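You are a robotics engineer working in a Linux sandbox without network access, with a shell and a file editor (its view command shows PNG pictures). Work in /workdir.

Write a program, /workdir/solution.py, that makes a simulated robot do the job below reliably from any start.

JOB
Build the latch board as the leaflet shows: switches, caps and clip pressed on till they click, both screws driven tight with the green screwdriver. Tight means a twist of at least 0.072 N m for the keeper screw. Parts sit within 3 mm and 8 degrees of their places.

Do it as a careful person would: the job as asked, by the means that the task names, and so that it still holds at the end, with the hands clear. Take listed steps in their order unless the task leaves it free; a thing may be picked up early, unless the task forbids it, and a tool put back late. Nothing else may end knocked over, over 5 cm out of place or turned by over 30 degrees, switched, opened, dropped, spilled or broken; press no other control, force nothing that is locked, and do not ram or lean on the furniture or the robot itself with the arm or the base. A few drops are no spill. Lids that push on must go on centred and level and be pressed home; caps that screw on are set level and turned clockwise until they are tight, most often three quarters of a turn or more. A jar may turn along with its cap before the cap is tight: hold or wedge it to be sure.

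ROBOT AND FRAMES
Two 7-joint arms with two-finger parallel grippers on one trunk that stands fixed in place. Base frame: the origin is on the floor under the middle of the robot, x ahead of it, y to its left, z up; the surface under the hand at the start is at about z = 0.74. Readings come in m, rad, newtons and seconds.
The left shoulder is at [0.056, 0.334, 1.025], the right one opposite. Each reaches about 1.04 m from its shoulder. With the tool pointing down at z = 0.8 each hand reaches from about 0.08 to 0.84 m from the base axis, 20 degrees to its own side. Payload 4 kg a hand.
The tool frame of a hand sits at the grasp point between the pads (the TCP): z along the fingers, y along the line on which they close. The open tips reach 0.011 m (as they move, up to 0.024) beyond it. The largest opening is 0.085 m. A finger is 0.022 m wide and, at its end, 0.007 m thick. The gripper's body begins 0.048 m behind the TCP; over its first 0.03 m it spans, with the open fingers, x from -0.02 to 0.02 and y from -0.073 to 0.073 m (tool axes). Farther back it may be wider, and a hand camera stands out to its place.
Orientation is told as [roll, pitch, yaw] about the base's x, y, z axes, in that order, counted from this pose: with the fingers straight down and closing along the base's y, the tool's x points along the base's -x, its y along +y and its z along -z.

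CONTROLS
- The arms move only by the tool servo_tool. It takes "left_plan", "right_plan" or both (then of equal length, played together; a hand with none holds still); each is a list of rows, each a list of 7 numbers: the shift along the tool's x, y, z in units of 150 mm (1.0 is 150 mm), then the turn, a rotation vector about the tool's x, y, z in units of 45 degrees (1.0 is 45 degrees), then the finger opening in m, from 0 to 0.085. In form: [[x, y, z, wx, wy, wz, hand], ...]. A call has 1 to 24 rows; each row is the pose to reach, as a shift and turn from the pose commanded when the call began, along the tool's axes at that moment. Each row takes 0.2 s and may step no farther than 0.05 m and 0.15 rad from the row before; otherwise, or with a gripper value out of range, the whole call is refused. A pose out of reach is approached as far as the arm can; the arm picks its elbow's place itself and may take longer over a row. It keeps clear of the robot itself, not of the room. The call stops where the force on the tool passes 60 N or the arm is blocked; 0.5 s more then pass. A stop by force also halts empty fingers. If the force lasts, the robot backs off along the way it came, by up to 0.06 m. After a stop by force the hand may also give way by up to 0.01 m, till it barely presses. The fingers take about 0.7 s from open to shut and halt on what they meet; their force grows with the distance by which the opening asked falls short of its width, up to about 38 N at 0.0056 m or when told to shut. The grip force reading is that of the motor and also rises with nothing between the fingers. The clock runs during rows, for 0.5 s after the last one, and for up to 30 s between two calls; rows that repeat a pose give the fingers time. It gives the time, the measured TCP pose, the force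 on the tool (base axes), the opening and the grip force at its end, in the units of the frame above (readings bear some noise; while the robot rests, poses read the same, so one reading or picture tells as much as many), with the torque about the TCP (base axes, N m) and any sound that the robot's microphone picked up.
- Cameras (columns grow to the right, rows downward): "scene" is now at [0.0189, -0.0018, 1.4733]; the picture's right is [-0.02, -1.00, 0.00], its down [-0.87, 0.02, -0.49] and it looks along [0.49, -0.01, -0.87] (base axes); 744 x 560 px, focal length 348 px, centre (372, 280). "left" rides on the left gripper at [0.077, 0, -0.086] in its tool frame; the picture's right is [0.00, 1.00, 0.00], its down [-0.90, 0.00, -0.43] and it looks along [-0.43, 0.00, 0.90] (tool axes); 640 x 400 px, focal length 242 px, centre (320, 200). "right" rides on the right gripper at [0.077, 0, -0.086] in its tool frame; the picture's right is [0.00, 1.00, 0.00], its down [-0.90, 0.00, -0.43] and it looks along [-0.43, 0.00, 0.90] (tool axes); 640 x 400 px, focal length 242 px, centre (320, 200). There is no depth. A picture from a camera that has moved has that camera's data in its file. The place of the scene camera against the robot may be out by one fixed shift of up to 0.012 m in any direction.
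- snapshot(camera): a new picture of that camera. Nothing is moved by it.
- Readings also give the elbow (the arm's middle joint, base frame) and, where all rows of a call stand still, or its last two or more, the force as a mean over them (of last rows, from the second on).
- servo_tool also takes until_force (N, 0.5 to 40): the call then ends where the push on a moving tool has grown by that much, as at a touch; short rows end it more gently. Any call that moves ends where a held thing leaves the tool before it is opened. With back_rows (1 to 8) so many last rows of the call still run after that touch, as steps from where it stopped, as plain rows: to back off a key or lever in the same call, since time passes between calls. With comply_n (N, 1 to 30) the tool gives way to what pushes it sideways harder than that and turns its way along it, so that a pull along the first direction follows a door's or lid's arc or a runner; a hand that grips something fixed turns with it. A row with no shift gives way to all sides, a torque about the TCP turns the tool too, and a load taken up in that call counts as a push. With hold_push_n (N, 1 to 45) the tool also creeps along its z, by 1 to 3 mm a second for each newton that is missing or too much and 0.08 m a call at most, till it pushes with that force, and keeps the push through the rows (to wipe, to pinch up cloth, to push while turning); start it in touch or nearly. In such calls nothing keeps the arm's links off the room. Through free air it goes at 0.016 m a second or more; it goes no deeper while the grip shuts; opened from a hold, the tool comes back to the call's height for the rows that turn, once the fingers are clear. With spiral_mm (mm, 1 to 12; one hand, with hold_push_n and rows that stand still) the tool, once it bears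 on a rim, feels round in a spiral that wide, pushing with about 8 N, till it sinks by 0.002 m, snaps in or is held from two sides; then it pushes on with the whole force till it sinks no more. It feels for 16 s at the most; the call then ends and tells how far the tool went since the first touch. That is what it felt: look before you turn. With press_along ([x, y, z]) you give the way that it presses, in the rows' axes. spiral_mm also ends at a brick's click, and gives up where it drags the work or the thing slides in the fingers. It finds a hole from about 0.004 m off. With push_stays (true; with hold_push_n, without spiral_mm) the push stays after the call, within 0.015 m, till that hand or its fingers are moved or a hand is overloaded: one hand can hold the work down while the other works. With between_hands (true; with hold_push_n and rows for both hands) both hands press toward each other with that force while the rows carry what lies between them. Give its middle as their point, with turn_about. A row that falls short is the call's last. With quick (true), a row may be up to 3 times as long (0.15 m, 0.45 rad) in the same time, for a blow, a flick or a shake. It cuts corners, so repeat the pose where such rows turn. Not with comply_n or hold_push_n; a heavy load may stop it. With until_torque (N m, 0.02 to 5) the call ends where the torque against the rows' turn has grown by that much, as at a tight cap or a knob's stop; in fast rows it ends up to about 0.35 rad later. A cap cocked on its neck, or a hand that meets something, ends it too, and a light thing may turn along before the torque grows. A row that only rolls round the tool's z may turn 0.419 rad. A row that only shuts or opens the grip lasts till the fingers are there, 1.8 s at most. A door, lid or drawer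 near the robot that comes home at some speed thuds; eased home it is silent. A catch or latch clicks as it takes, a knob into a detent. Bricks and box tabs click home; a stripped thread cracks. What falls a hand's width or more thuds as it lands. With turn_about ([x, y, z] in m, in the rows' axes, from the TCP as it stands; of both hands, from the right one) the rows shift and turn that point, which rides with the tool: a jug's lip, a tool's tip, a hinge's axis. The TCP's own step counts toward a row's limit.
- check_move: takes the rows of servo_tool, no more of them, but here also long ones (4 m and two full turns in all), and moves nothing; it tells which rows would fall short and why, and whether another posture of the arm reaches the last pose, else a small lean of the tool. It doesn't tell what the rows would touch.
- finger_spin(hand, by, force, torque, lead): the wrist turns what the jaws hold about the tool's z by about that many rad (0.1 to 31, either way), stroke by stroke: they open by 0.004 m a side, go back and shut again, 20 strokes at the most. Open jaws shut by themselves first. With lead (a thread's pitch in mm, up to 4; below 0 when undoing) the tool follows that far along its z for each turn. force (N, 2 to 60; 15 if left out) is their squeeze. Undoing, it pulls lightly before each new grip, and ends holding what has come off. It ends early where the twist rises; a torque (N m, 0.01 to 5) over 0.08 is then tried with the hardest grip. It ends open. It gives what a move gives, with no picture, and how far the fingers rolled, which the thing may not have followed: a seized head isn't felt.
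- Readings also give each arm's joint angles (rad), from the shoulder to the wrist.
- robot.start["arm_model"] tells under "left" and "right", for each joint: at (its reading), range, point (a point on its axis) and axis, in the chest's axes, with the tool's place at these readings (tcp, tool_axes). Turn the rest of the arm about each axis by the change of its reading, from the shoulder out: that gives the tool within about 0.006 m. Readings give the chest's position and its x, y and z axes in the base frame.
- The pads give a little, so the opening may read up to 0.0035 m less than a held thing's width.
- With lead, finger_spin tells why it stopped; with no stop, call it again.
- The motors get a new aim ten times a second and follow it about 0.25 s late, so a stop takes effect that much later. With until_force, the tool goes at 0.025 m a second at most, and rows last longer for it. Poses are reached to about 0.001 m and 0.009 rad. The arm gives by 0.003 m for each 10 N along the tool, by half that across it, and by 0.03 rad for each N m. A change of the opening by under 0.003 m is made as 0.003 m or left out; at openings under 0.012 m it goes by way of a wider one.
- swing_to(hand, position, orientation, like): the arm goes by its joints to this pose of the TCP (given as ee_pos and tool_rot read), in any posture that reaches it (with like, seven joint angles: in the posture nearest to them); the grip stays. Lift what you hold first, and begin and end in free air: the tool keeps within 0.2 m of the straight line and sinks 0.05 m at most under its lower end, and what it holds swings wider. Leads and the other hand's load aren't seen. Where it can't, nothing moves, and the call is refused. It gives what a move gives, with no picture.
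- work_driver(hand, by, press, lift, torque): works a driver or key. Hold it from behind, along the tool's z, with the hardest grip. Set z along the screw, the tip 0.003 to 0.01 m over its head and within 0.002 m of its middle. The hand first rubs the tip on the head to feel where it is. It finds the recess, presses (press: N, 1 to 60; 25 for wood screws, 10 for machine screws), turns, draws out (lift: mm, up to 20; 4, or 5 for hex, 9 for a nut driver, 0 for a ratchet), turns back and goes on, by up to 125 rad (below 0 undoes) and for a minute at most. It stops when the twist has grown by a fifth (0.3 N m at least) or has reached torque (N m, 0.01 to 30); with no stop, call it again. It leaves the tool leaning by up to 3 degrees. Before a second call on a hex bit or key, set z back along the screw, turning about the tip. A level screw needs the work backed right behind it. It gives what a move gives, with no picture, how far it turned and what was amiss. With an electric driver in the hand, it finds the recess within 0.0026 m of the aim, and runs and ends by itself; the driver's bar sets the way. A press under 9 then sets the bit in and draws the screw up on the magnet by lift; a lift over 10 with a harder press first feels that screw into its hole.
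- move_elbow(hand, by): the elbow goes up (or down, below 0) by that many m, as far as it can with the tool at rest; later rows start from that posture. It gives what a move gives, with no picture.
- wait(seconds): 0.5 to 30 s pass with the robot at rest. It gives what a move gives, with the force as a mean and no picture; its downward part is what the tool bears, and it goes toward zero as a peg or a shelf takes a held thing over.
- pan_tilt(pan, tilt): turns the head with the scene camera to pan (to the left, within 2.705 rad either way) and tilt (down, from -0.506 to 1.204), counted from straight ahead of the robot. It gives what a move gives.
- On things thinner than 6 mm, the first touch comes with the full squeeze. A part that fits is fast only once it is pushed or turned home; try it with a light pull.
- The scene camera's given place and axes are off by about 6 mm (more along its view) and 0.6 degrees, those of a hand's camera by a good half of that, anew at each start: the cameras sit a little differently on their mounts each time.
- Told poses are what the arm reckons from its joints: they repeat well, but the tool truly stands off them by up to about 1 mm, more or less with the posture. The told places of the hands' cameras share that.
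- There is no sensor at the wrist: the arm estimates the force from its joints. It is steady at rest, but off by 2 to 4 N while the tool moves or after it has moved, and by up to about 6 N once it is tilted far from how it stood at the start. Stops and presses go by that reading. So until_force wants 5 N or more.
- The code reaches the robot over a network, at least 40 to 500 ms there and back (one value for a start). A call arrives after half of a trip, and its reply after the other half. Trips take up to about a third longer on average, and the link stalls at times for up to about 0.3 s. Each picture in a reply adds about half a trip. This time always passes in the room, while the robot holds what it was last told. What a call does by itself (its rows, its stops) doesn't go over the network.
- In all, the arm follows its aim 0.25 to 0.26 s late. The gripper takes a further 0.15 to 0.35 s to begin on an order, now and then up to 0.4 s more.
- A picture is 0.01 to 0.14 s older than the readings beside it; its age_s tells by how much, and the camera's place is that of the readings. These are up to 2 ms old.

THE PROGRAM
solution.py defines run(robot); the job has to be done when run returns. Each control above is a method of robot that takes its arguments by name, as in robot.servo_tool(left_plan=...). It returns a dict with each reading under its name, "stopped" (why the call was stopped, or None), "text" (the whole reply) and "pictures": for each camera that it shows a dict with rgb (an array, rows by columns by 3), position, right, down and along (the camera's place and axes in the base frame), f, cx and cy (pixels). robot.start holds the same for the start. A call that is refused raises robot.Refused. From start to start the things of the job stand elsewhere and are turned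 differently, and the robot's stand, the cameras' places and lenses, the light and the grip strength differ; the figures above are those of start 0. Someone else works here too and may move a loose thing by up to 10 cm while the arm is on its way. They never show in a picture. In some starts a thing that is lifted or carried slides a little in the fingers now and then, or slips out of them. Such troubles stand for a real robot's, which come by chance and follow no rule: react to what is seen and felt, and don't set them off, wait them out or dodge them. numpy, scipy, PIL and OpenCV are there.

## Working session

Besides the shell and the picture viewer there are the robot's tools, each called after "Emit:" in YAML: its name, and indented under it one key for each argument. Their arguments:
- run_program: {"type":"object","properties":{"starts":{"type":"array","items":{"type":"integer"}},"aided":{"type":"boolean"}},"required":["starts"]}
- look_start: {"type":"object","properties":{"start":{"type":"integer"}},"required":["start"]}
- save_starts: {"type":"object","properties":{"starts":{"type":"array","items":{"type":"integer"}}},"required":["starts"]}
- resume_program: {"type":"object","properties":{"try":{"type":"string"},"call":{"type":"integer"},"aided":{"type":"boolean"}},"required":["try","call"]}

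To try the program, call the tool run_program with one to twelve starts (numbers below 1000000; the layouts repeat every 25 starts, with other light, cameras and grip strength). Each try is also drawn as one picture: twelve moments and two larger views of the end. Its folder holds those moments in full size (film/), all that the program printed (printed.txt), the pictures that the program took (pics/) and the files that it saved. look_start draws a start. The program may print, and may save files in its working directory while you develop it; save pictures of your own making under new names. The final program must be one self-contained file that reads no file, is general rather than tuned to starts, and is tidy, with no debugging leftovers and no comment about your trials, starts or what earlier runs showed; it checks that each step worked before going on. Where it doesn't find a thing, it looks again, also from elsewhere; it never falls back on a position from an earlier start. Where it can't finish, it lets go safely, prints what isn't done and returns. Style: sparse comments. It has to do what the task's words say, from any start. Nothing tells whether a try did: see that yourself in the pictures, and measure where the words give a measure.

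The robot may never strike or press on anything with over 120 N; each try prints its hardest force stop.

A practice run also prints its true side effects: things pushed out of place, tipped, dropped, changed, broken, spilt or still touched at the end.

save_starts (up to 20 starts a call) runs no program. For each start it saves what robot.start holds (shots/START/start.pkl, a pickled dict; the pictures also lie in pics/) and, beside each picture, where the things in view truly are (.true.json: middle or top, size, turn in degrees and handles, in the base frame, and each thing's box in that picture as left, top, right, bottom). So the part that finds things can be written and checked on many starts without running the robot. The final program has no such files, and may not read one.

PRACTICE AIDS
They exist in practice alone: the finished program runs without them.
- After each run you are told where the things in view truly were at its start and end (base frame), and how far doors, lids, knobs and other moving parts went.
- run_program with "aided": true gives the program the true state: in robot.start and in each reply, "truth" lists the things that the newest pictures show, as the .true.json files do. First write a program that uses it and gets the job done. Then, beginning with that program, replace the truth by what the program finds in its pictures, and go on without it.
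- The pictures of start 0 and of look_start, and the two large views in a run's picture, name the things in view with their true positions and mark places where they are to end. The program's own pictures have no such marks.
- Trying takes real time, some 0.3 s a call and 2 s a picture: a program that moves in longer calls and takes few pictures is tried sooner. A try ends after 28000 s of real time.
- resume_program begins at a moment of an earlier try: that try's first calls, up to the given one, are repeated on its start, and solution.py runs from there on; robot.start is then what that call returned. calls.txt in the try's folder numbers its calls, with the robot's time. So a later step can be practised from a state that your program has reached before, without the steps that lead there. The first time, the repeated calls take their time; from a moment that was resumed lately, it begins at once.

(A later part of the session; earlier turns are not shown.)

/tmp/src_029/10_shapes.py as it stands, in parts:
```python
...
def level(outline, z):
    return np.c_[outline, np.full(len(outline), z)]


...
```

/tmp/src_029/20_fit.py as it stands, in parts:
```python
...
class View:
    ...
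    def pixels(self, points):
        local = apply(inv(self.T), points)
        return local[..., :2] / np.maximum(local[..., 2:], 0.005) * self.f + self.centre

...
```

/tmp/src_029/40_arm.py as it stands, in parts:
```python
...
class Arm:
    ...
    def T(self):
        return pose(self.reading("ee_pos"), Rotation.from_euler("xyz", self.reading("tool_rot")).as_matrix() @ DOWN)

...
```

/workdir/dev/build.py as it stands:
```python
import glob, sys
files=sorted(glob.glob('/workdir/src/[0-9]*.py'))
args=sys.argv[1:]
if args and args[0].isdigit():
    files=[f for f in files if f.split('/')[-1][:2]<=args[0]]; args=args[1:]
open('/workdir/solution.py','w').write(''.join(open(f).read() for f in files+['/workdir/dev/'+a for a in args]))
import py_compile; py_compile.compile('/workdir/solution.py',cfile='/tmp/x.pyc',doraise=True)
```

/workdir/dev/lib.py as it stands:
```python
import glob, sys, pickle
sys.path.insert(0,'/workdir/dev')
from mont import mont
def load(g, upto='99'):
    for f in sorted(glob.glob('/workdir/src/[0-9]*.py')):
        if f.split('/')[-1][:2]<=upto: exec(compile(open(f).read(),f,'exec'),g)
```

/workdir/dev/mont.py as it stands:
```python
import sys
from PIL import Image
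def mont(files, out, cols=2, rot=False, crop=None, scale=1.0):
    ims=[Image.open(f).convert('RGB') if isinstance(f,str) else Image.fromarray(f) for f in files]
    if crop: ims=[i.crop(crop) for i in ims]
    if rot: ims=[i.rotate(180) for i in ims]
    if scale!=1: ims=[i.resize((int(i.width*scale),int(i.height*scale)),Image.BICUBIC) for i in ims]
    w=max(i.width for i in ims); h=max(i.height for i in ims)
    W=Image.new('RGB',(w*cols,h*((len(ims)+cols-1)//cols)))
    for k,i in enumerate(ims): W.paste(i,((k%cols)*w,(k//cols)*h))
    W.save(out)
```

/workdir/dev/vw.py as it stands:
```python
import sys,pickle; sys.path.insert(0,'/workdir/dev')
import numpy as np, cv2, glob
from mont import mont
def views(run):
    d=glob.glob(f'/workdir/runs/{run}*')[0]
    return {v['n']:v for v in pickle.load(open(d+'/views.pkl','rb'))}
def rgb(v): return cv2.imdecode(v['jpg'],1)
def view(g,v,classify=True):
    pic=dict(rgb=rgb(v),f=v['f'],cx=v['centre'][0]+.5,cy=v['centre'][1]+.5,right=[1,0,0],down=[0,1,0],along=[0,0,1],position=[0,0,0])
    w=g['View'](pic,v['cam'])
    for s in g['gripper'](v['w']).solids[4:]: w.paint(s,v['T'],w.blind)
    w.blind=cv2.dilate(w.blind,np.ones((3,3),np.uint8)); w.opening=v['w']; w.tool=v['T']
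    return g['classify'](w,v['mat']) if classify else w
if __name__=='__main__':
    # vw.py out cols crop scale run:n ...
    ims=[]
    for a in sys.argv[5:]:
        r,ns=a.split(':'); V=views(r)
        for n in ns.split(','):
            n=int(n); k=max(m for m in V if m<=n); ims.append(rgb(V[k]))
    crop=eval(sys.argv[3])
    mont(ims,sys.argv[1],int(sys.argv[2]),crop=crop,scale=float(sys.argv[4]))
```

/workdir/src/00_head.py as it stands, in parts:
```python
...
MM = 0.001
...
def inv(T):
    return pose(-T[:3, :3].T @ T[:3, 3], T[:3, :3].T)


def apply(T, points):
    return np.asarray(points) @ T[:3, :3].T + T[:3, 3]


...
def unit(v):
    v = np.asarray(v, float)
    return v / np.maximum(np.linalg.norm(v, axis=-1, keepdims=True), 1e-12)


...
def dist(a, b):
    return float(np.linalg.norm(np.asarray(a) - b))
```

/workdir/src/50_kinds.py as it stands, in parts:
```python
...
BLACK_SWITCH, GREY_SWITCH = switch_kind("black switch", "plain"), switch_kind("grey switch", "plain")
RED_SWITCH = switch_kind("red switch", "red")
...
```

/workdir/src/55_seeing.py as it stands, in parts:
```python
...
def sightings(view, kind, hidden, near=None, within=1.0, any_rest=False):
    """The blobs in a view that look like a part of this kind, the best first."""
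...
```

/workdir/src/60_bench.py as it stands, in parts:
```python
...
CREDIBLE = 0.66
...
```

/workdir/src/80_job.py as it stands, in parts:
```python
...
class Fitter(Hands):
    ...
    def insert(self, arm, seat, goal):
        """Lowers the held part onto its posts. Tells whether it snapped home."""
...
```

Emit:
run_program:
  starts: [78,81]
  aided: true

```text
start 78: the program ran to its end; ended at 9971 s after 4251 calls; force stops 0; side effects: none; picture: runs/035_start78/film.png
truly, at the start (base frame, m): cam lever middle [0.624, 0.275, 0.744], turned 178.0 degrees; cam lever middle [0.725, 0.313, 0.744], turned 80.0 degrees; latch slide middle [0.499, 0.361, 0.744], turned 53.0 degrees; return spring middle [0.555, -0.061, 0.745], turned -20.0 degrees; keeper bar middle [0.667, -0.249, 0.744], turned -93.0 degrees; black microswitch middle [0.759, 0.222, 0.745], turned -101.0 degrees; red microswitch middle [0.518, 0.148, 0.745], turned -2.0 degrees; grey microswitch middle [0.756, 0.15, 0.745], turned -75.0 degrees; push cap middle [0.477, 0.197, 0.745], turned 97.0 degrees; push cap middle [0.543, 0.202, 0.745], turned 30.0 degrees; push cap middle [0.646, 0.232, 0.745], turned 143.0 degrees; push cap middle [0.717, 0.255, 0.745], turned 169.0 degrees; wire clip middle [0.72, -0.26, 0.747], turned -73.0 degrees; keeper screw middle [0.48, -0.023, 0.743], turned -150.0 degrees; green screwdriver middle [0.389, -0.006, 0.755], turned 102.0 degrees; screw rest middle [0.605, -0.145, 0.749], turned -90.0 degrees
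truly, at the end (base frame, m): cam lever middle [0.648, 0.119, 0.754], turned -91.0 degrees; cam lever middle [0.647, 0.06, 0.754], turned -86.0 degrees; latch slide middle [0.604, 0.072, 0.754], turned -90.0 degrees; return spring middle [0.599, 0.003, 0.755], turned 85.0 degrees; keeper bar middle [0.476, 0.091, 0.746], turned 0.0 degrees; black microswitch middle [0.672, 0.125, 0.755], turned -90.0 degrees; red microswitch middle [0.672, 0.067, 0.755], turned -90.0 degrees; grey microswitch middle [0.672, 0.009, 0.755], turned -90.0 degrees; push cap middle [0.613, 0.116, 0.765], turned 1.0 degrees; push cap middle [0.614, 0.036, 0.765], turned 59.0 degrees; push cap middle [0.643, 0.107, 0.765], turned 74.0 degrees; push cap middle [0.644, 0.047, 0.765], turned 135.0 degrees; wire clip middle [0.644, -0.001, 0.759], turned 90.0 degrees; keeper screw middle [0.752, -0.004, 0.743], turned 3.0 degrees; keeper screw middle [0.48, -0.023, 0.743], turned -150.0 degrees; two keycap middle [0.545, 0.484, 0.746], turned -87.0 degrees
trouble: the black switch slipped out
trouble: the black switch would not go onto its seat
trouble: the red switch slipped out
trouble: the red switch would not go onto its seat
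trouble: the red switch would not go onto its seat
trouble: the red switch slid in the fingers
trouble: the grey switch slipped out
trouble: the grey switch would not go onto its seat
trouble: the grey switch would not go onto its seat
trouble: the cam lever slipped out
trouble: the cam lever slipped out
trouble: the cam lever slipped out
trouble: the latch slide slipped out
trouble: the latch slide slid in the fingers
trouble: the cap slipped out
trouble: the fingers did not close on the cap as they should
trouble: the cap slipped out
trouble: the cap slipped out
trouble: the fingers did not close on the cap as they should
trouble: the fingers did not close on the cap as they should
trouble: the cap slipped out
trouble: the clip slipped out
trouble: the spring slipped out
trouble: the fingers missed the spring
trouble: no spring was found
trouble: no spring was found
trouble: no spring was found
trouble: no spring was found
gave up spring
trouble: the keeper bar slipped out
trouble: the keeper bar could not be taken
trouble: the keeper bar could not be taken
trouble: the keeper bar could not be taken
trouble: the keeper bar could not be taken
trouble: the keeper bar could not be taken
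gave up keeper bar

start 81: the program ran to its end; ended at 3701 s after 1650 calls; force stops 0; side effects: none; picture: runs/035_start81/film.png
truly, at the start (base frame, m): cam lever middle [0.52, -0.024, 0.744], turned 0.0 degrees; cam lever middle [0.619, 0.336, 0.744], turned 95.0 degrees; latch slide middle [0.617, 0.241, 0.744], turned 8.0 degrees; return spring middle [0.651, -0.271, 0.745], turned 15.0 degrees; keeper bar middle [0.739, -0.113, 0.744], turned -79.0 degrees; black microswitch middle [0.438, 0.026, 0.745], turned 71.0 degrees; red microswitch middle [0.497, 0.227, 0.745], turned 83.0 degrees; grey microswitch middle [0.55, 0.131, 0.745], turned 103.0 degrees; push cap middle [0.766, 0.208, 0.745], turned 73.0 degrees; push cap middle [0.697, 0.169, 0.745], turned 155.0 degrees; push cap middle [0.537, -0.065, 0.745], turned -45.0 degrees; push cap middle [0.378, 0.074, 0.745], turned -112.0 degrees; wire clip middle [0.394, 0.01, 0.747], turned 29.0 degrees; keeper screw middle [0.378, -0.039, 0.743], turned -179.0 degrees; keeper screw middle [0.521, 0.069, 0.744], turned 144.0 degrees; two keycap middle [0.545, 0.384, 0.746], turned -87.0 degrees
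truly, at the end (base frame, m): cam lever middle [0.646, -0.041, 0.754], turned -87.0 degrees; cam lever middle [0.647, 0.019, 0.754], turned -91.0 degrees; latch slide middle [0.603, -0.031, 0.754], turned -90.0 degrees; return spring middle [0.631, -0.019, 0.755], turned 70.0 degrees; keeper bar middle [0.671, -0.03, 0.765], turned -90.0 degrees; black microswitch middle [0.671, 0.024, 0.755], turned -90.0 degrees; red microswitch middle [0.671, -0.034, 0.755], turned -90.0 degrees; grey microswitch middle [0.699, -0.134, 0.756], turned -108.0 degrees; push cap middle [0.613, -0.065, 0.765], turned 73.0 degrees; push cap middle [0.643, -0.054, 0.765], turned 65.0 degrees; push cap middle [0.642, 0.006, 0.765], turned 147.0 degrees; push cap middle [0.612, 0.015, 0.765], turned -148.0 degrees; wire clip middle [0.643, -0.102, 0.76], turned -93.0 degrees; keeper screw middle [0.672, 0.064, 0.768], turned 106.0 degrees; keeper screw middle [0.642, -0.077, 0.753], turned 78.0 degrees; start keycap middle [0.545, 0.442, 0.746], turned -94.0 degrees
trouble: the black switch slipped out
trouble: the red switch slipped out
trouble: the red switch would not go onto its seat
trouble: the red switch slipped out
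trouble: the grey switch slipped out
trouble: no grey switch was found
trouble: no grey switch was found
trouble: no grey switch was found
trouble: no grey switch was found
trouble: no grey switch was found
gave up grey switch
trouble: the cam lever slipped out
trouble: the cam lever slipped out
trouble: the cam lever slipped out
trouble: the latch slide slipped out
trouble: the cap slipped out
trouble: the cap slipped out
trouble: the cap slipped out
trouble: the clip slipped out
trouble: the clip slipped out
trouble: the fingers met something beside the spring
trouble: the spring slipped out
trouble: the fingers missed the spring
trouble: the fingers missed the spring
trouble: the fingers missed the spring
trouble: the fingers missed the spring
gave up spring
trouble: the keeper bar slipped out
trouble: the screw slipped out
trouble: the screw slipped out
trouble: the fingers missed the screw
trouble: the fingers missed the screw
trouble: the screw lies where no grasp reaches it
trouble: the fingers missed the screw
trouble: the screw does not show where it seemed to lie
gave up screw
```

```bash
cd /workdir/runs; for r in 035_start78 035_start81; do echo == $r; grep -E "DROPPED|!! install|!! recover|GAVE|= pose|= hull NONE" $r/log.txt | sed 's/array//g; s/  */ /g' | cut -c1-140 | head -75; done
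```

```text
== 035_start78
 61 93 DROPPED black switch [116.7 -32.3 49.3] [(([213.6, 53.3, -4.3]), 180)]
 61 93 !! install Dropped the black switch slipped out
 107 206 !! install Trouble the black switch would not go onto its seat
 177 335 DROPPED red switch [106.2 -57.2 49.7] []
 177 335 !! install Dropped the red switch slipped out
 213 424 !! install Trouble the red switch would not go onto its seat
 248 513 !! install Trouble the red switch would not go onto its seat
 264 540 !! install Trouble the red switch slid in the fingers
 331 653 DROPPED grey switch [-56.2 -61. 50.8] [(([-32.5, -66.5, -1.2]), 90)]
 331 653 !! install Dropped the grey switch slipped out
 411 829 !! install Trouble the grey switch would not go onto its seat
 447 940 !! install Trouble the grey switch would not go onto its seat
 513 1058 DROPPED cam lever [54. 10. 48.3] [(([47.3, -1.1, 10.6]), 90)]
 513 1058 !! install Dropped the cam lever slipped out
 543 1127 = pose [639.3 24.6 760. ] tilt 89 err [-0.7 0.6 -0. ] true tilt 90
 560 1172 !! install Dropped the cam lever slipped out
 604 1249 DROPPED cam lever [-116.1 -23.3 50.3] [(([-47.5, 5.3, 4.4]), 0), (([-134.4, 91.4, 0.3]), 90)]
 604 1249 !! install Dropped the cam lever slipped out
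 660 1354 DROPPED latch slide [-31. -62.6 49.8] [(([-34.3, -84.9, -2.4]), 3)]
 660 1354 !! install Dropped the latch slide slipped out
 671 1374 !! install Trouble the latch slide slid in the fingers
 706 1444 DROPPED cap [104.5 -4.6 50.3] [(([116.2, -18.3, 3.6]), 87)]
 706 1444 !! install Dropped the cap slipped out
 737 1528 = pose [623.1 -44.5 753.1] tilt 88 err [0.1 0.5 0.1] true tilt 87
 758 1584 !! install Trouble the fingers did not close on the cap as they should
 821 1690 DROPPED cap [-14.6 -20.3 50.1] [(([-34.7, 0.9, 15.2]), 0), (([-16.6, -12. , 7.2]), 87)]
 821 1690 !! install Dropped the cap slipped out
 847 1746 = pose [630.1 88.6 757.1] tilt 87 err [-12.9 -17.4 -7.9] true tilt 0 err [0.1 0.6 0.1] true tilt 87
 947 1944 DROPPED cap [ 22.8 -40.7 50.8] [(([ 20.6, -88.1, -4.1]), 0), (([-34.7, 0.7, 15.7]), 0), (([25.3, 1. , 15.7]), 0)]
 947 1944 !! install Dropped the cap slipped out
 957 1969 !! install Trouble the fingers did not close on the cap as they should
 966 1981 !! install Trouble the fingers did not close on the cap as they should
 991 2037 = pose [565.2 11.4 745. ] tilt 2 err [0.2 0.4 0. ] true tilt 0
1091 2250 DROPPED cap [ 1.2 23.4 51.3] [(([-43.7, -28.5, 15.4]), 0), (([ 2.2, 24.6, 16.3]), 0), (([-34.8, 1.5, 15.3]), 0), (([25.2, 1.7, 15.
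1091 2250 !! install Dropped the cap slipped out
1123 2332 = pose [665.7 69.9 764.9] tilt 179 err [-1.3 0.9 -1.1] true tilt 0 err [ 21.7 -36.1 -0.1] true tilt 0 err [21.7 23.9 -0.1] true ti
1199 2494 DROPPED clip [ 9.1 -13.6 53.4] [(([ 12.5, -13.5, 12.4]), 48)]
1199 2494 !! install Dropped the clip slipped out
1229 2573 = pose [627.7 60. 762.1] tilt 48 err [-1.3 1. 0.1] true tilt 48
1269 2665 DROPPED spring [ 60.5 -46.3 45.3] [(([ 63.6, -43.4, 9.4]), 29)]
1269 2665 !! install Dropped the spring slipped out
1286 2710 = hull NONE
1359 2864 = pose [595.6 7.4 759.2] tilt 56 err [-4.4 0.4 0.2] true tilt 29
1364 2883 !! install Trouble the fingers missed the spring
1495 3153 = hull NONE
1495 3153 !! install Trouble no spring was found
1573 3313 = hull NONE
1573 3313 !! install Trouble no spring was found
1727 3662 = hull NONE
1727 3662 !! install Trouble no spring was found
1805 3822 = hull NONE
1805 3822 !! install Trouble no spring was found
1805 3822 GAVE UP spring
1819 3851 DROPPED keeper bar [-37.6 -15.4 48.1] [(([-36.2, -13.4, 6.7]), 48)]
1819 3851 !! install Dropped the keeper bar slipped out
1852 3932 = pose [628.1 103.5 757.7] tilt 133 err [-0.9 -4.5 0.7] true tilt 48
1893 4036 = pose [419.5 219.1 748. ] tilt 89 err [ -9.5 -30.9 2. ] true tilt 90
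1930 4128 = pose [ 355.3 -269.5 747.5] tilt 92 err [0.3 0.5 1.5] true tilt 90
1965 4219 = pose [450.9 186.8 747.3] tilt 90 err [ -1.1 -10.2 1.3] true tilt 90
1999 4304 = pose [451.2 197.9 747.7] tilt 93 err [-3.8 -9.1 1.7] true tilt 90
2033 4391 = pose [440.5 197.4 746.3] tilt 90 err [-0.5 0.4 0.3] true tilt 90
2073 4497 = pose [449.2 199. 747.1] tilt 89 err [-0.8 0. 1.1] true tilt 90
2112 4594 = pose [449.9 199.6 747.2] tilt 91 err [-0.1 0.6 1.2] true tilt 90
2148 4682 = pose [450.6 196.9 747.6] tilt 91 err [-1.4 -0.1 1.6] true tilt 90
2186 4783 = pose [446.1 199.4 746.8] tilt 90 err [-2.9 0.4 0.8] true tilt 90
2222 4878 = pose [460.5 192.4 746.8] tilt 89 err [ 7.5 -4.6 0.8] true tilt 90
2259 4974 = pose [439. 199.5 747.1] tilt 90 err [-2. 0.5 1.1] true tilt 90
2297 5070 = pose [450.3 198.2 747.3] tilt 90 err [-2.7 0.2 1.3] true tilt 90
2330 5154 = pose [451.7 198.7 747.1] tilt 89 err [-0.3 0.7 1.1] true tilt 90
2345 5194 !! install Trouble the keeper bar could not be taken
2372 5253 = pose [450.4 199.8 747.1] tilt 90 err [-0.6 0.8 1.1] true tilt 90
2411 5353 = pose [450. 196.8 747.6] tilt 91 err [-2. -0.2 1.6] true tilt 90
2445 5437 = pose [451.4 198.5 747.5] tilt 91 err [-0.6 0.5 1.5] true tilt 90
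2484 5533 = pose [448.1 198.8 747. ] tilt 90 err [-1.9 0.8 1. ] true tilt 90
2524 5636 = pose [452. 199.6 746.3] tilt 90 err [0. 0.6 0.3] true tilt 90
== 035_start81
 65 111 DROPPED black switch [ 69.9 -23.3 49.8] []
 65 111 !! install Dropped the black switch slipped out
 98 205 = pose [619.2 -94.1 756.8] tilt 9 
 161 345 DROPPED red switch [72.3 3.6 51.5] [(([65.2, 18.3, 10. ]), 151)]
 161 345 !! install Dropped the red switch slipped out
 192 426 = pose [658.1 -96.4 757.8] tilt 151 err [-0.9 -0.4 -1.2] true tilt 151
 234 545 !! install Trouble the red switch would not go onto its seat
 261 610 !! install Dropped the red switch slipped out
 292 688 = pose [633.9 31.9 759.1] tilt 12 err [-1.1 -0.1 0.1] true tilt 13
 371 853 DROPPED grey switch [107.5 43. 50.5] [(([101.9, 51.9, 8.2]), 5)]
 371 853 !! install Dropped the grey switch slipped out
 384 877 = hull NONE
 441 992 = hull NONE
 441 992 !! install Trouble no grey switch was found
 490 1091 = hull NONE
 490 1091 !! install Trouble no grey switch was found
 546 1207 = hull NONE
 546 1207 !! install Trouble no grey switch was found
 603 1325 = hull NONE
 603 1325 !! install Trouble no grey switch was found
 650 1418 = hull NONE
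 650 1418 !! install Trouble no grey switch was found
 650 1418 GAVE UP grey switch
 662 1442 DROPPED cam lever [ -5.8 -62.4 51.3] [(([ 10.3, -150.3, -4. ]), 180)]
 662 1442 !! install Dropped the cam lever slipped out
 691 1507 !! install Dropped the cam lever slipped out
 733 1590 DROPPED cam lever [51.5 0.5 50.3] [(([50.3, 0.5, 4.9]), 0), (([-48.7, 5.4, 4.8]), 0)]
 733 1590 !! install Dropped the cam lever slipped out
 763 1657 = pose [641.7 -81.3 752.6] tilt 1 err [-0.3 -0.3 -1.4] true tilt 0
 802 1749 DROPPED latch slide [-39.1 -81.3 51.1] [(([-38.5, -76.6, 1.1]), 5)]
 802 1749 !! install Dropped the latch slide slipped out
 828 1805 = pose [565.4 8.4 750.2] tilt 7 err [-0.6 0.4 0.2] true tilt 5
 882 1918 DROPPED cap [ 16. -36. 51.] [(([ 15.8, -34.8, 14.7]), 0), (([-37.3, 2.1, 15.6]), 0)]
 882 1918 !! install Dropped the cap slipped out
 910 1981 = pose [606.9 -46.6 763. ] tilt 1 err [-0.1 0.4 -1. ] true tilt 0
 951 2074 DROPPED cap [123.2 16.7 49.2] [(([23.9, 0.7, 16.1]), 0), (([122.9, 16.7, 2.3]), 0)]
 951 2074 !! install Dropped the cap slipped out
 976 2129 = pose [ 659.3 -153.1 750.3] tilt 112 err [-0.7 -0.1 -0.7] true tilt 0
1014 2206 DROPPED cap [ 7.1 -36.2 51.8] [(([ 8.4, -33.6, 15.1]), 0), (([23.3, 2.4, 16. ]), 0), (([-36.7, 2.2, 15.9]), 0), (([-45.6, -27.8, 1
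1014 2206 !! install Dropped the cap slipped out
1042 2269 = pose [607.8 -38.6 763.1] tilt 1 err [-0.2 0.4 -0.9] true tilt 0 err [-36.2 15.4 -1.9] true tilt 0 err [-36.2 -44.6 -1.9] true ti
1082 2357 !! install Dropped the clip slipped out
1113 2426 !! install Dropped the clip slipped out
1145 2486 !! install Trouble the fingers met something beside the spring
1158 2504 DROPPED spring [ -9.3 -14.8 45.5] [(([-11.5, -7.1, 5.7]), 48)]
1158 2504 !! install Dropped the spring slipped out
1189 2581 = pose [639.2 -28.1 759.9] tilt 62 err [ 4.2 -10.1 4.9] true tilt 48
1195 2602 !! recover Trouble the fingers missed the spring
1226 2674 = pose [638.5 -23.9 757.9] tilt 67 err [ 3.5 -4.9 2.9] true tilt 45
1230 2690 !! recover Trouble the fingers missed the spring
1261 2766 = pose [637.9 -24. 760.5] tilt 51 err [ 2.9 -5. 5.5] true tilt 45
1267 2788 !! recover Trouble the fingers missed the spring
1298 2861 = pose [635.7 -19.9 754.3] tilt 9 err [ 0.7 -0.9 -0.7] true tilt 45
1304 2882 !! recover Trouble the fingers missed the spring
1304 2882 GAVE UP spring
1316 2906 DROPPED keeper bar [-16.3 2.3 50.5] [(([-4.3, 7.7, 19. ]), 10)]
1316 2906 !! install Dropped the keeper bar slipped out
1346 2977 = pose [631.7 -12.7 768.8] tilt 171 err [-18.3 12.3 0.8] true tilt 10
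1385 3056 DROPPED screw [42.2 15.6 51.3] [(([35.7, 6.2, 3.8]), 81)]
1385 3056 !! install Dropped the screw slipped out
1417 3137 = pose [647.4 -64.2 753. ] tilt 79 err [-0.6 0.8 -0. ] true tilt 81
1461 3227 DROPPED screw [49.4 18.6 51.5] [(([-93.2, 30. , 18.5]), 0), (([47.8, -0.2, 3.9]), 80)]
1461 3227 !! install Dropped the screw slipped out
1490 3302 = pose [ 699.4 -115.5 755.2] tilt 146 
1495 3316 !! recover Trouble the fingers missed the screw
1520 3365 = pose [ 698.5 -113.8 755.7] tilt 166 
1526 3384 !! recover Trouble the fingers missed the screw
1559 3472 = pose [641.4 -76.9 754.1] tilt 82 err [-0.6 0.1 1.1] true tilt 80
1559 3472 !! recover Trouble the screw lies where no grasp reaches it
1592 3558 = pose [816.1 29.4 774.3] tilt 177 
1596 3574 !! recover Trouble the fingers missed the screw
1649 3695 = hull NONE
1649 3695 !! install Trouble the screw does not show where it seemed to lie
1649 3695 GAVE UP screw
```

```bash
cd /workdir; python dev/build.py; OMP_NUM_THREADS=1 python dev/hl.py 4 035_start81:384,1189,1298,1559 035_start78:1286,1359
```

```text
035_start81 384 grey switch None
035_start81 1189 spring err [  3.9 -10.6   4.2] tilt 65 48 agree 0.55 pinch (array([ 0.2, -0.3, -0.2]), 20) 0.4 2.4 s
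035_start81 1298 spring err [ 3.2 -5.3  5.6] tilt 56 45 agree 0.54 pinch (array([-1.4, -0.4, -1. ]), 21) 0.4 1.3 s
035_start81 1559 screw err [-0.9  0.6  3.1] tilt 115 80 agree 0.54 pinch (array([  2.5,   1.9, -17.8]), 8) 0.4 1.3 s
035_start78 1286 spring None
035_start78 1359 spring err [-4.4  0.4  0.2] tilt 56 29 agree 0.63 pinch (array([-0.3,  0.3,  0.3]), 20) 0.4 1.4 s
```

View /tmp/a.png

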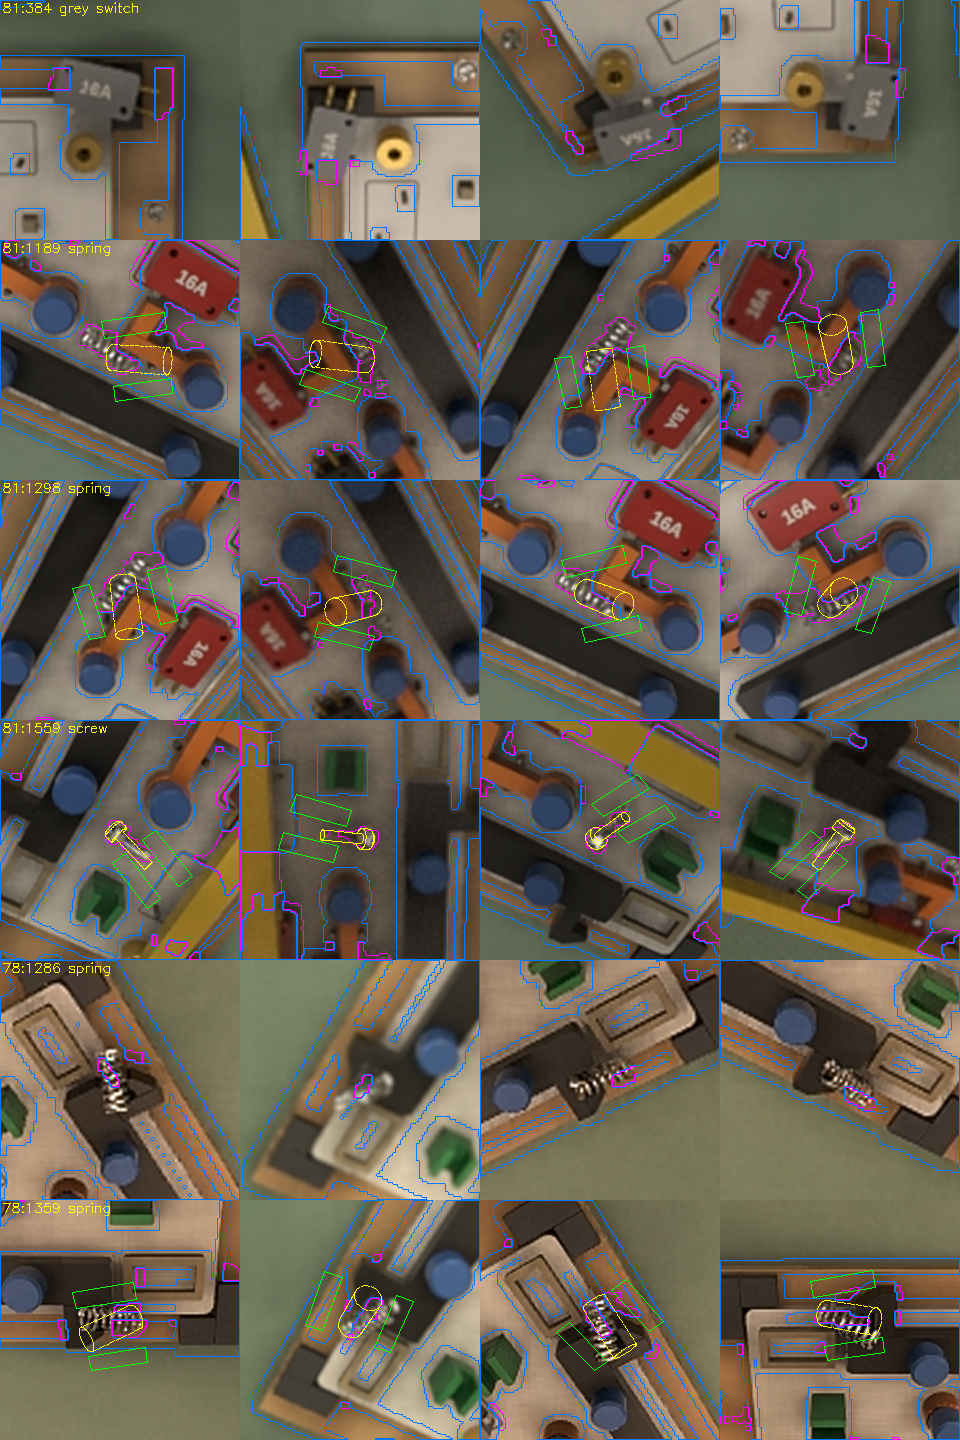

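```bash
cd /workdir/runs; grep -v -E "^\s*[0-9]+\s+[0-9]+\s+(\. |inspect|= inspect|= measure_board|= measure_hold|pick|search|recover|!! take|= search|= retrieve|take|= take|retrieve|lay_down|lose|install|insert|= plan|!! ins)" 035_start78/log.txt | awk '($1>=61 && $1<=165) || ($1>=331 && $1<=500)' | sed 's/  */ /g' | cut -c1-110 | uniq | head -90
```

```text
 61 93 DROPPED black switch [116.7 -32.3 49.3] [(array([213.6, 53.3, -4.3]), 180)]
 65 104 = find (<black switch r0 [ 697.2 -144.3] yaw59 s0.72>)
 67 108 = approach None
 67 108 = find (<black switch r1 [ 695.7 -143.1] yaw61 s0.71>)
 69 110 = approach <black switch r1 [ 695.5 -143.1] yaw60 s0.72>
 74 116 truth in hand [ 0.2 -0.6 0. ] tilt 180
 78 124 = find (<black switch r1 [465. 66.] yaw105 s0.72>)
 80 126 = approach None
 80 126 = find (<black switch r0 [469.2 62.2] yaw108 s0.69>)
 84 136 = approach <black switch r0 [467.2 67.2] yaw105 s0.94>
 91 148 truth in hand [-0.4 3.2 -1.4] tilt 179
 97 163 truth in hand [-0.1 3.4 -1.1] tilt 180
 103 186 truth in hand [ 0.1 3.7 -1.6] tilt 179
 108 207 set_aside L
 116 225 = find (<black switch r1 [465.6 68.1] yaw-0 s0.84>)
 119 233 = approach <black switch r1 [464.5 68.1] yaw1 s0.77>
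 124 239 truth in hand [ 1. 0.9 -1. ] tilt 180
 129 250 = find (<black switch r3 [465. 66.] yaw45 s0.77>)
 131 254 = approach <black switch r3 [466. 66.1] yaw44 s0.86>
 136 260 truth in hand [ 0.2 -0.8 0.7] tilt 90
 141 270 = find (<black switch r0 [465. 66.] yaw45 s0.86>)
 143 273 = approach <black switch r0 [464.6 66.8] yaw45 s1.02>
 150 287 truth in hand [-1.1 1.1 -1.2] tilt 0
 152 290 = insert False
 155 293 = verify pic155 [-0.1 -0.9 -0.2] r[-0.1 0.4 -0.2]
 155 293 press <black switch -58,30>
 158 297 = touch 0.000879
 161 301 = verify pic161 [ 0.3 -0.5 -0.4] r[ 0.3 -0.3 0.4]
 161 301 = find (<red switch r0 [517.2 148.1] yaw-3 s1.01>)
 331 653 DROPPED grey switch [-56.2 -61. 50.8] [(array([-32.5, -66.5, -1.2]), 90)]
 333 656 = find (<grey switch r2 [573.5 107.4] yaw-86 s0.66>)
 337 669 = approach <grey switch r2 [574.6 102.8] yaw-87 s0.69>
 342 676 truth in hand [ 0.2 0.1 -0.4] tilt 103
 348 687 = find (<grey switch r2 [468. 66.] yaw105 s0.69>)
 355 703 = approach None
 355 703 = find (<grey switch r2 [467.8 67.4] yaw107 s0.86>)
 359 714 = approach <grey switch r2 [467.8 66.6] yaw107 s0.78>
 364 721 truth in hand [0.1 0.1 1.1] tilt 91
 370 734 = find (<grey switch r3 [468. 66.] yaw-135 s0.78>)
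 375 746 = approach <grey switch r3 [465.5 69.4] yaw-133 s0.78>
 380 752 truth in hand [-0.2 3.5 -0.3] tilt 90
 386 764 = find (<grey switch r0 [468. 66.] yaw45 s0.78>)
 388 767 = approach <grey switch r0 [468.5 66.7] yaw45 s0.86>
 395 781 truth in hand [-0.8 3.2 -0.3] tilt 180
 401 794 truth in hand [-0.6 3.1 -1.1] tilt 180
 407 808 truth in hand [-0.7 3.1 -1.4] tilt 180
 411 829 set_aside L
 418 845 = find (<grey switch r1 [468.3 67.5] yaw30 s0.88>)
 421 853 = approach None
 421 853 = find (<grey switch r0 [467.9 64.6] yaw31 s0.85>)
 424 860 = approach <grey switch r0 [468.8 64.8] yaw30 s0.83>
 431 874 truth in hand [-0.6 3.5 -1.1] tilt 179
 437 897 truth in hand [ 0.1 3.8 -1.4] tilt 180
 443 919 truth in hand [-0.7 2.9 -1.6] tilt 179
 448 942 set_aside L
 455 959 = find (<grey switch r1 [466.8 68. ] yaw30 s0.80>)
 458 967 = approach <grey switch r1 [465.7 67.7] yaw31 s0.81>
 463 973 truth in hand [-0.1 0.7 0.2] tilt 179
 469 985 = find (<grey switch r3 [468. 66.] yaw45 s0.81>)
 471 989 = approach <grey switch r3 [468.6 65.3] yaw42 s0.91>
 476 996 truth in hand [ 0.4 -0.8 -0.2] tilt 90
 481 1005 = find (<grey switch r0 [468. 66.] yaw45 s0.91>)
 483 1008 = approach <grey switch r0 [468.6 66.9] yaw45 s0.99>
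 490 1022 truth in hand [-1. 0.4 -1.1] tilt 1
 492 1025 = insert False
 495 1028 = verify pic495 [ 0.5 -0.4 0.2] r[-0.5 -0.1 0.2]
 495 1028 press <grey switch 58,30>
 498 1033 = touch 0.00118
```

```bash
cd /workdir; cat > /tmp/t.py <<'EOF'
import sys; sys.path.insert(0,'/workdir/dev')
from lib import load; load(globals())
from vw import views, view as mk
import pickle
res=[]
for run,lim in (('035_start78',510),('035_start81',380),('032_start75',500),('032_start80',380),('034_start50',110),('034_start61',110),('034_start59',110),('034_start53',110)):
  V=views(run)
  for n,d in V.items():
    if n>lim or d['load'] or not d['truth'] or d['mat'] is None: continue
    sw=[t for t in d['truth'] if 'microswitch' in t['name'] and 'centre' in t and t['centre'][2]<0.7465 and (t['tilt']<5 or t['tilt']>175)]
    if not sw: continue
    v=mk(globals(),d)
    for t in sw:
        k={'b':BLACK_SWITCH,'r':RED_SWITCH,'g':GREY_SWITCH}[t['name'][0]]
        for p in sightings(v,k,np.zeros(v.blind.shape,bool),np.array(t['centre']),0.02,any_rest=True)[:1]:
            if p.score<CREDIBLE or p.rest>1: continue
            sight=unit(apply(inv(p.T),v.eye))[2]
            g=np.c_[np.mgrid[-8:8.1:0.5,-3:3.1:0.5].reshape(2,-1).T]
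            uv=v.pixels(apply(p.T,level(g,10*(sight>0))*MM))
            s=ndimage.map_coordinates(v.shade,uv.T[::-1],order=1)
            res.append((t['name'][0],t['tilt']>90,p.rest,round(dist(v.eye,p.place),2),round(abs(sight),2),round(np.percentile(s,90)-np.percentile(s,10),2),run[-2:],n))
pickle.dump(res,open('/tmp/lab.pkl','wb'))
for c in 'brg':
    for up in (False,True):
        for near in (True,False):
            r=[x for x in res if x[0]==c and x[1]==up and (x[3]<0.2)==near]
            if r: print(c,'down' if up else 'up','near' if near else 'far',len(r),'wrong',sum(x[2]!=up for x in r),np.round(np.percentile([x[5] for x in r],[0,10,50,90,100]),2))
EOF
OMP_NUM_THREADS=1 python /tmp/t.py
```

```text
b up near 12 wrong 0 [1.1  1.2  1.37 1.48 1.57]
b up far 6 wrong 1 [0.53 0.68 0.9  1.08 1.2 ]
b down near 3 wrong 2 [0.06 0.06 0.06 0.07 0.07]
b down far 3 wrong 1 [0.05 0.05 0.05 0.11 0.12]
r up near 18 wrong 0 [0.57 0.65 0.86 0.92 0.95]
r up far 19 wrong 2 [0.35 0.38 0.61 0.72 0.85]
r down near 7 wrong 6 [0.04 0.04 0.05 0.17 0.3 ]
r down far 4 wrong 2 [0.07 0.07 0.09 0.14 0.16]
g up near 30 wrong 2 [0.36 0.37 0.42 0.48 0.5 ]
g up far 32 wrong 1 [0.2  0.25 0.31 0.38 0.41]
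g down near 6 wrong 4 [0.04 0.04 0.05 0.08 0.1 ]
g down far 2 wrong 0 [0.03 0.03 0.03 0.04 0.04]
```

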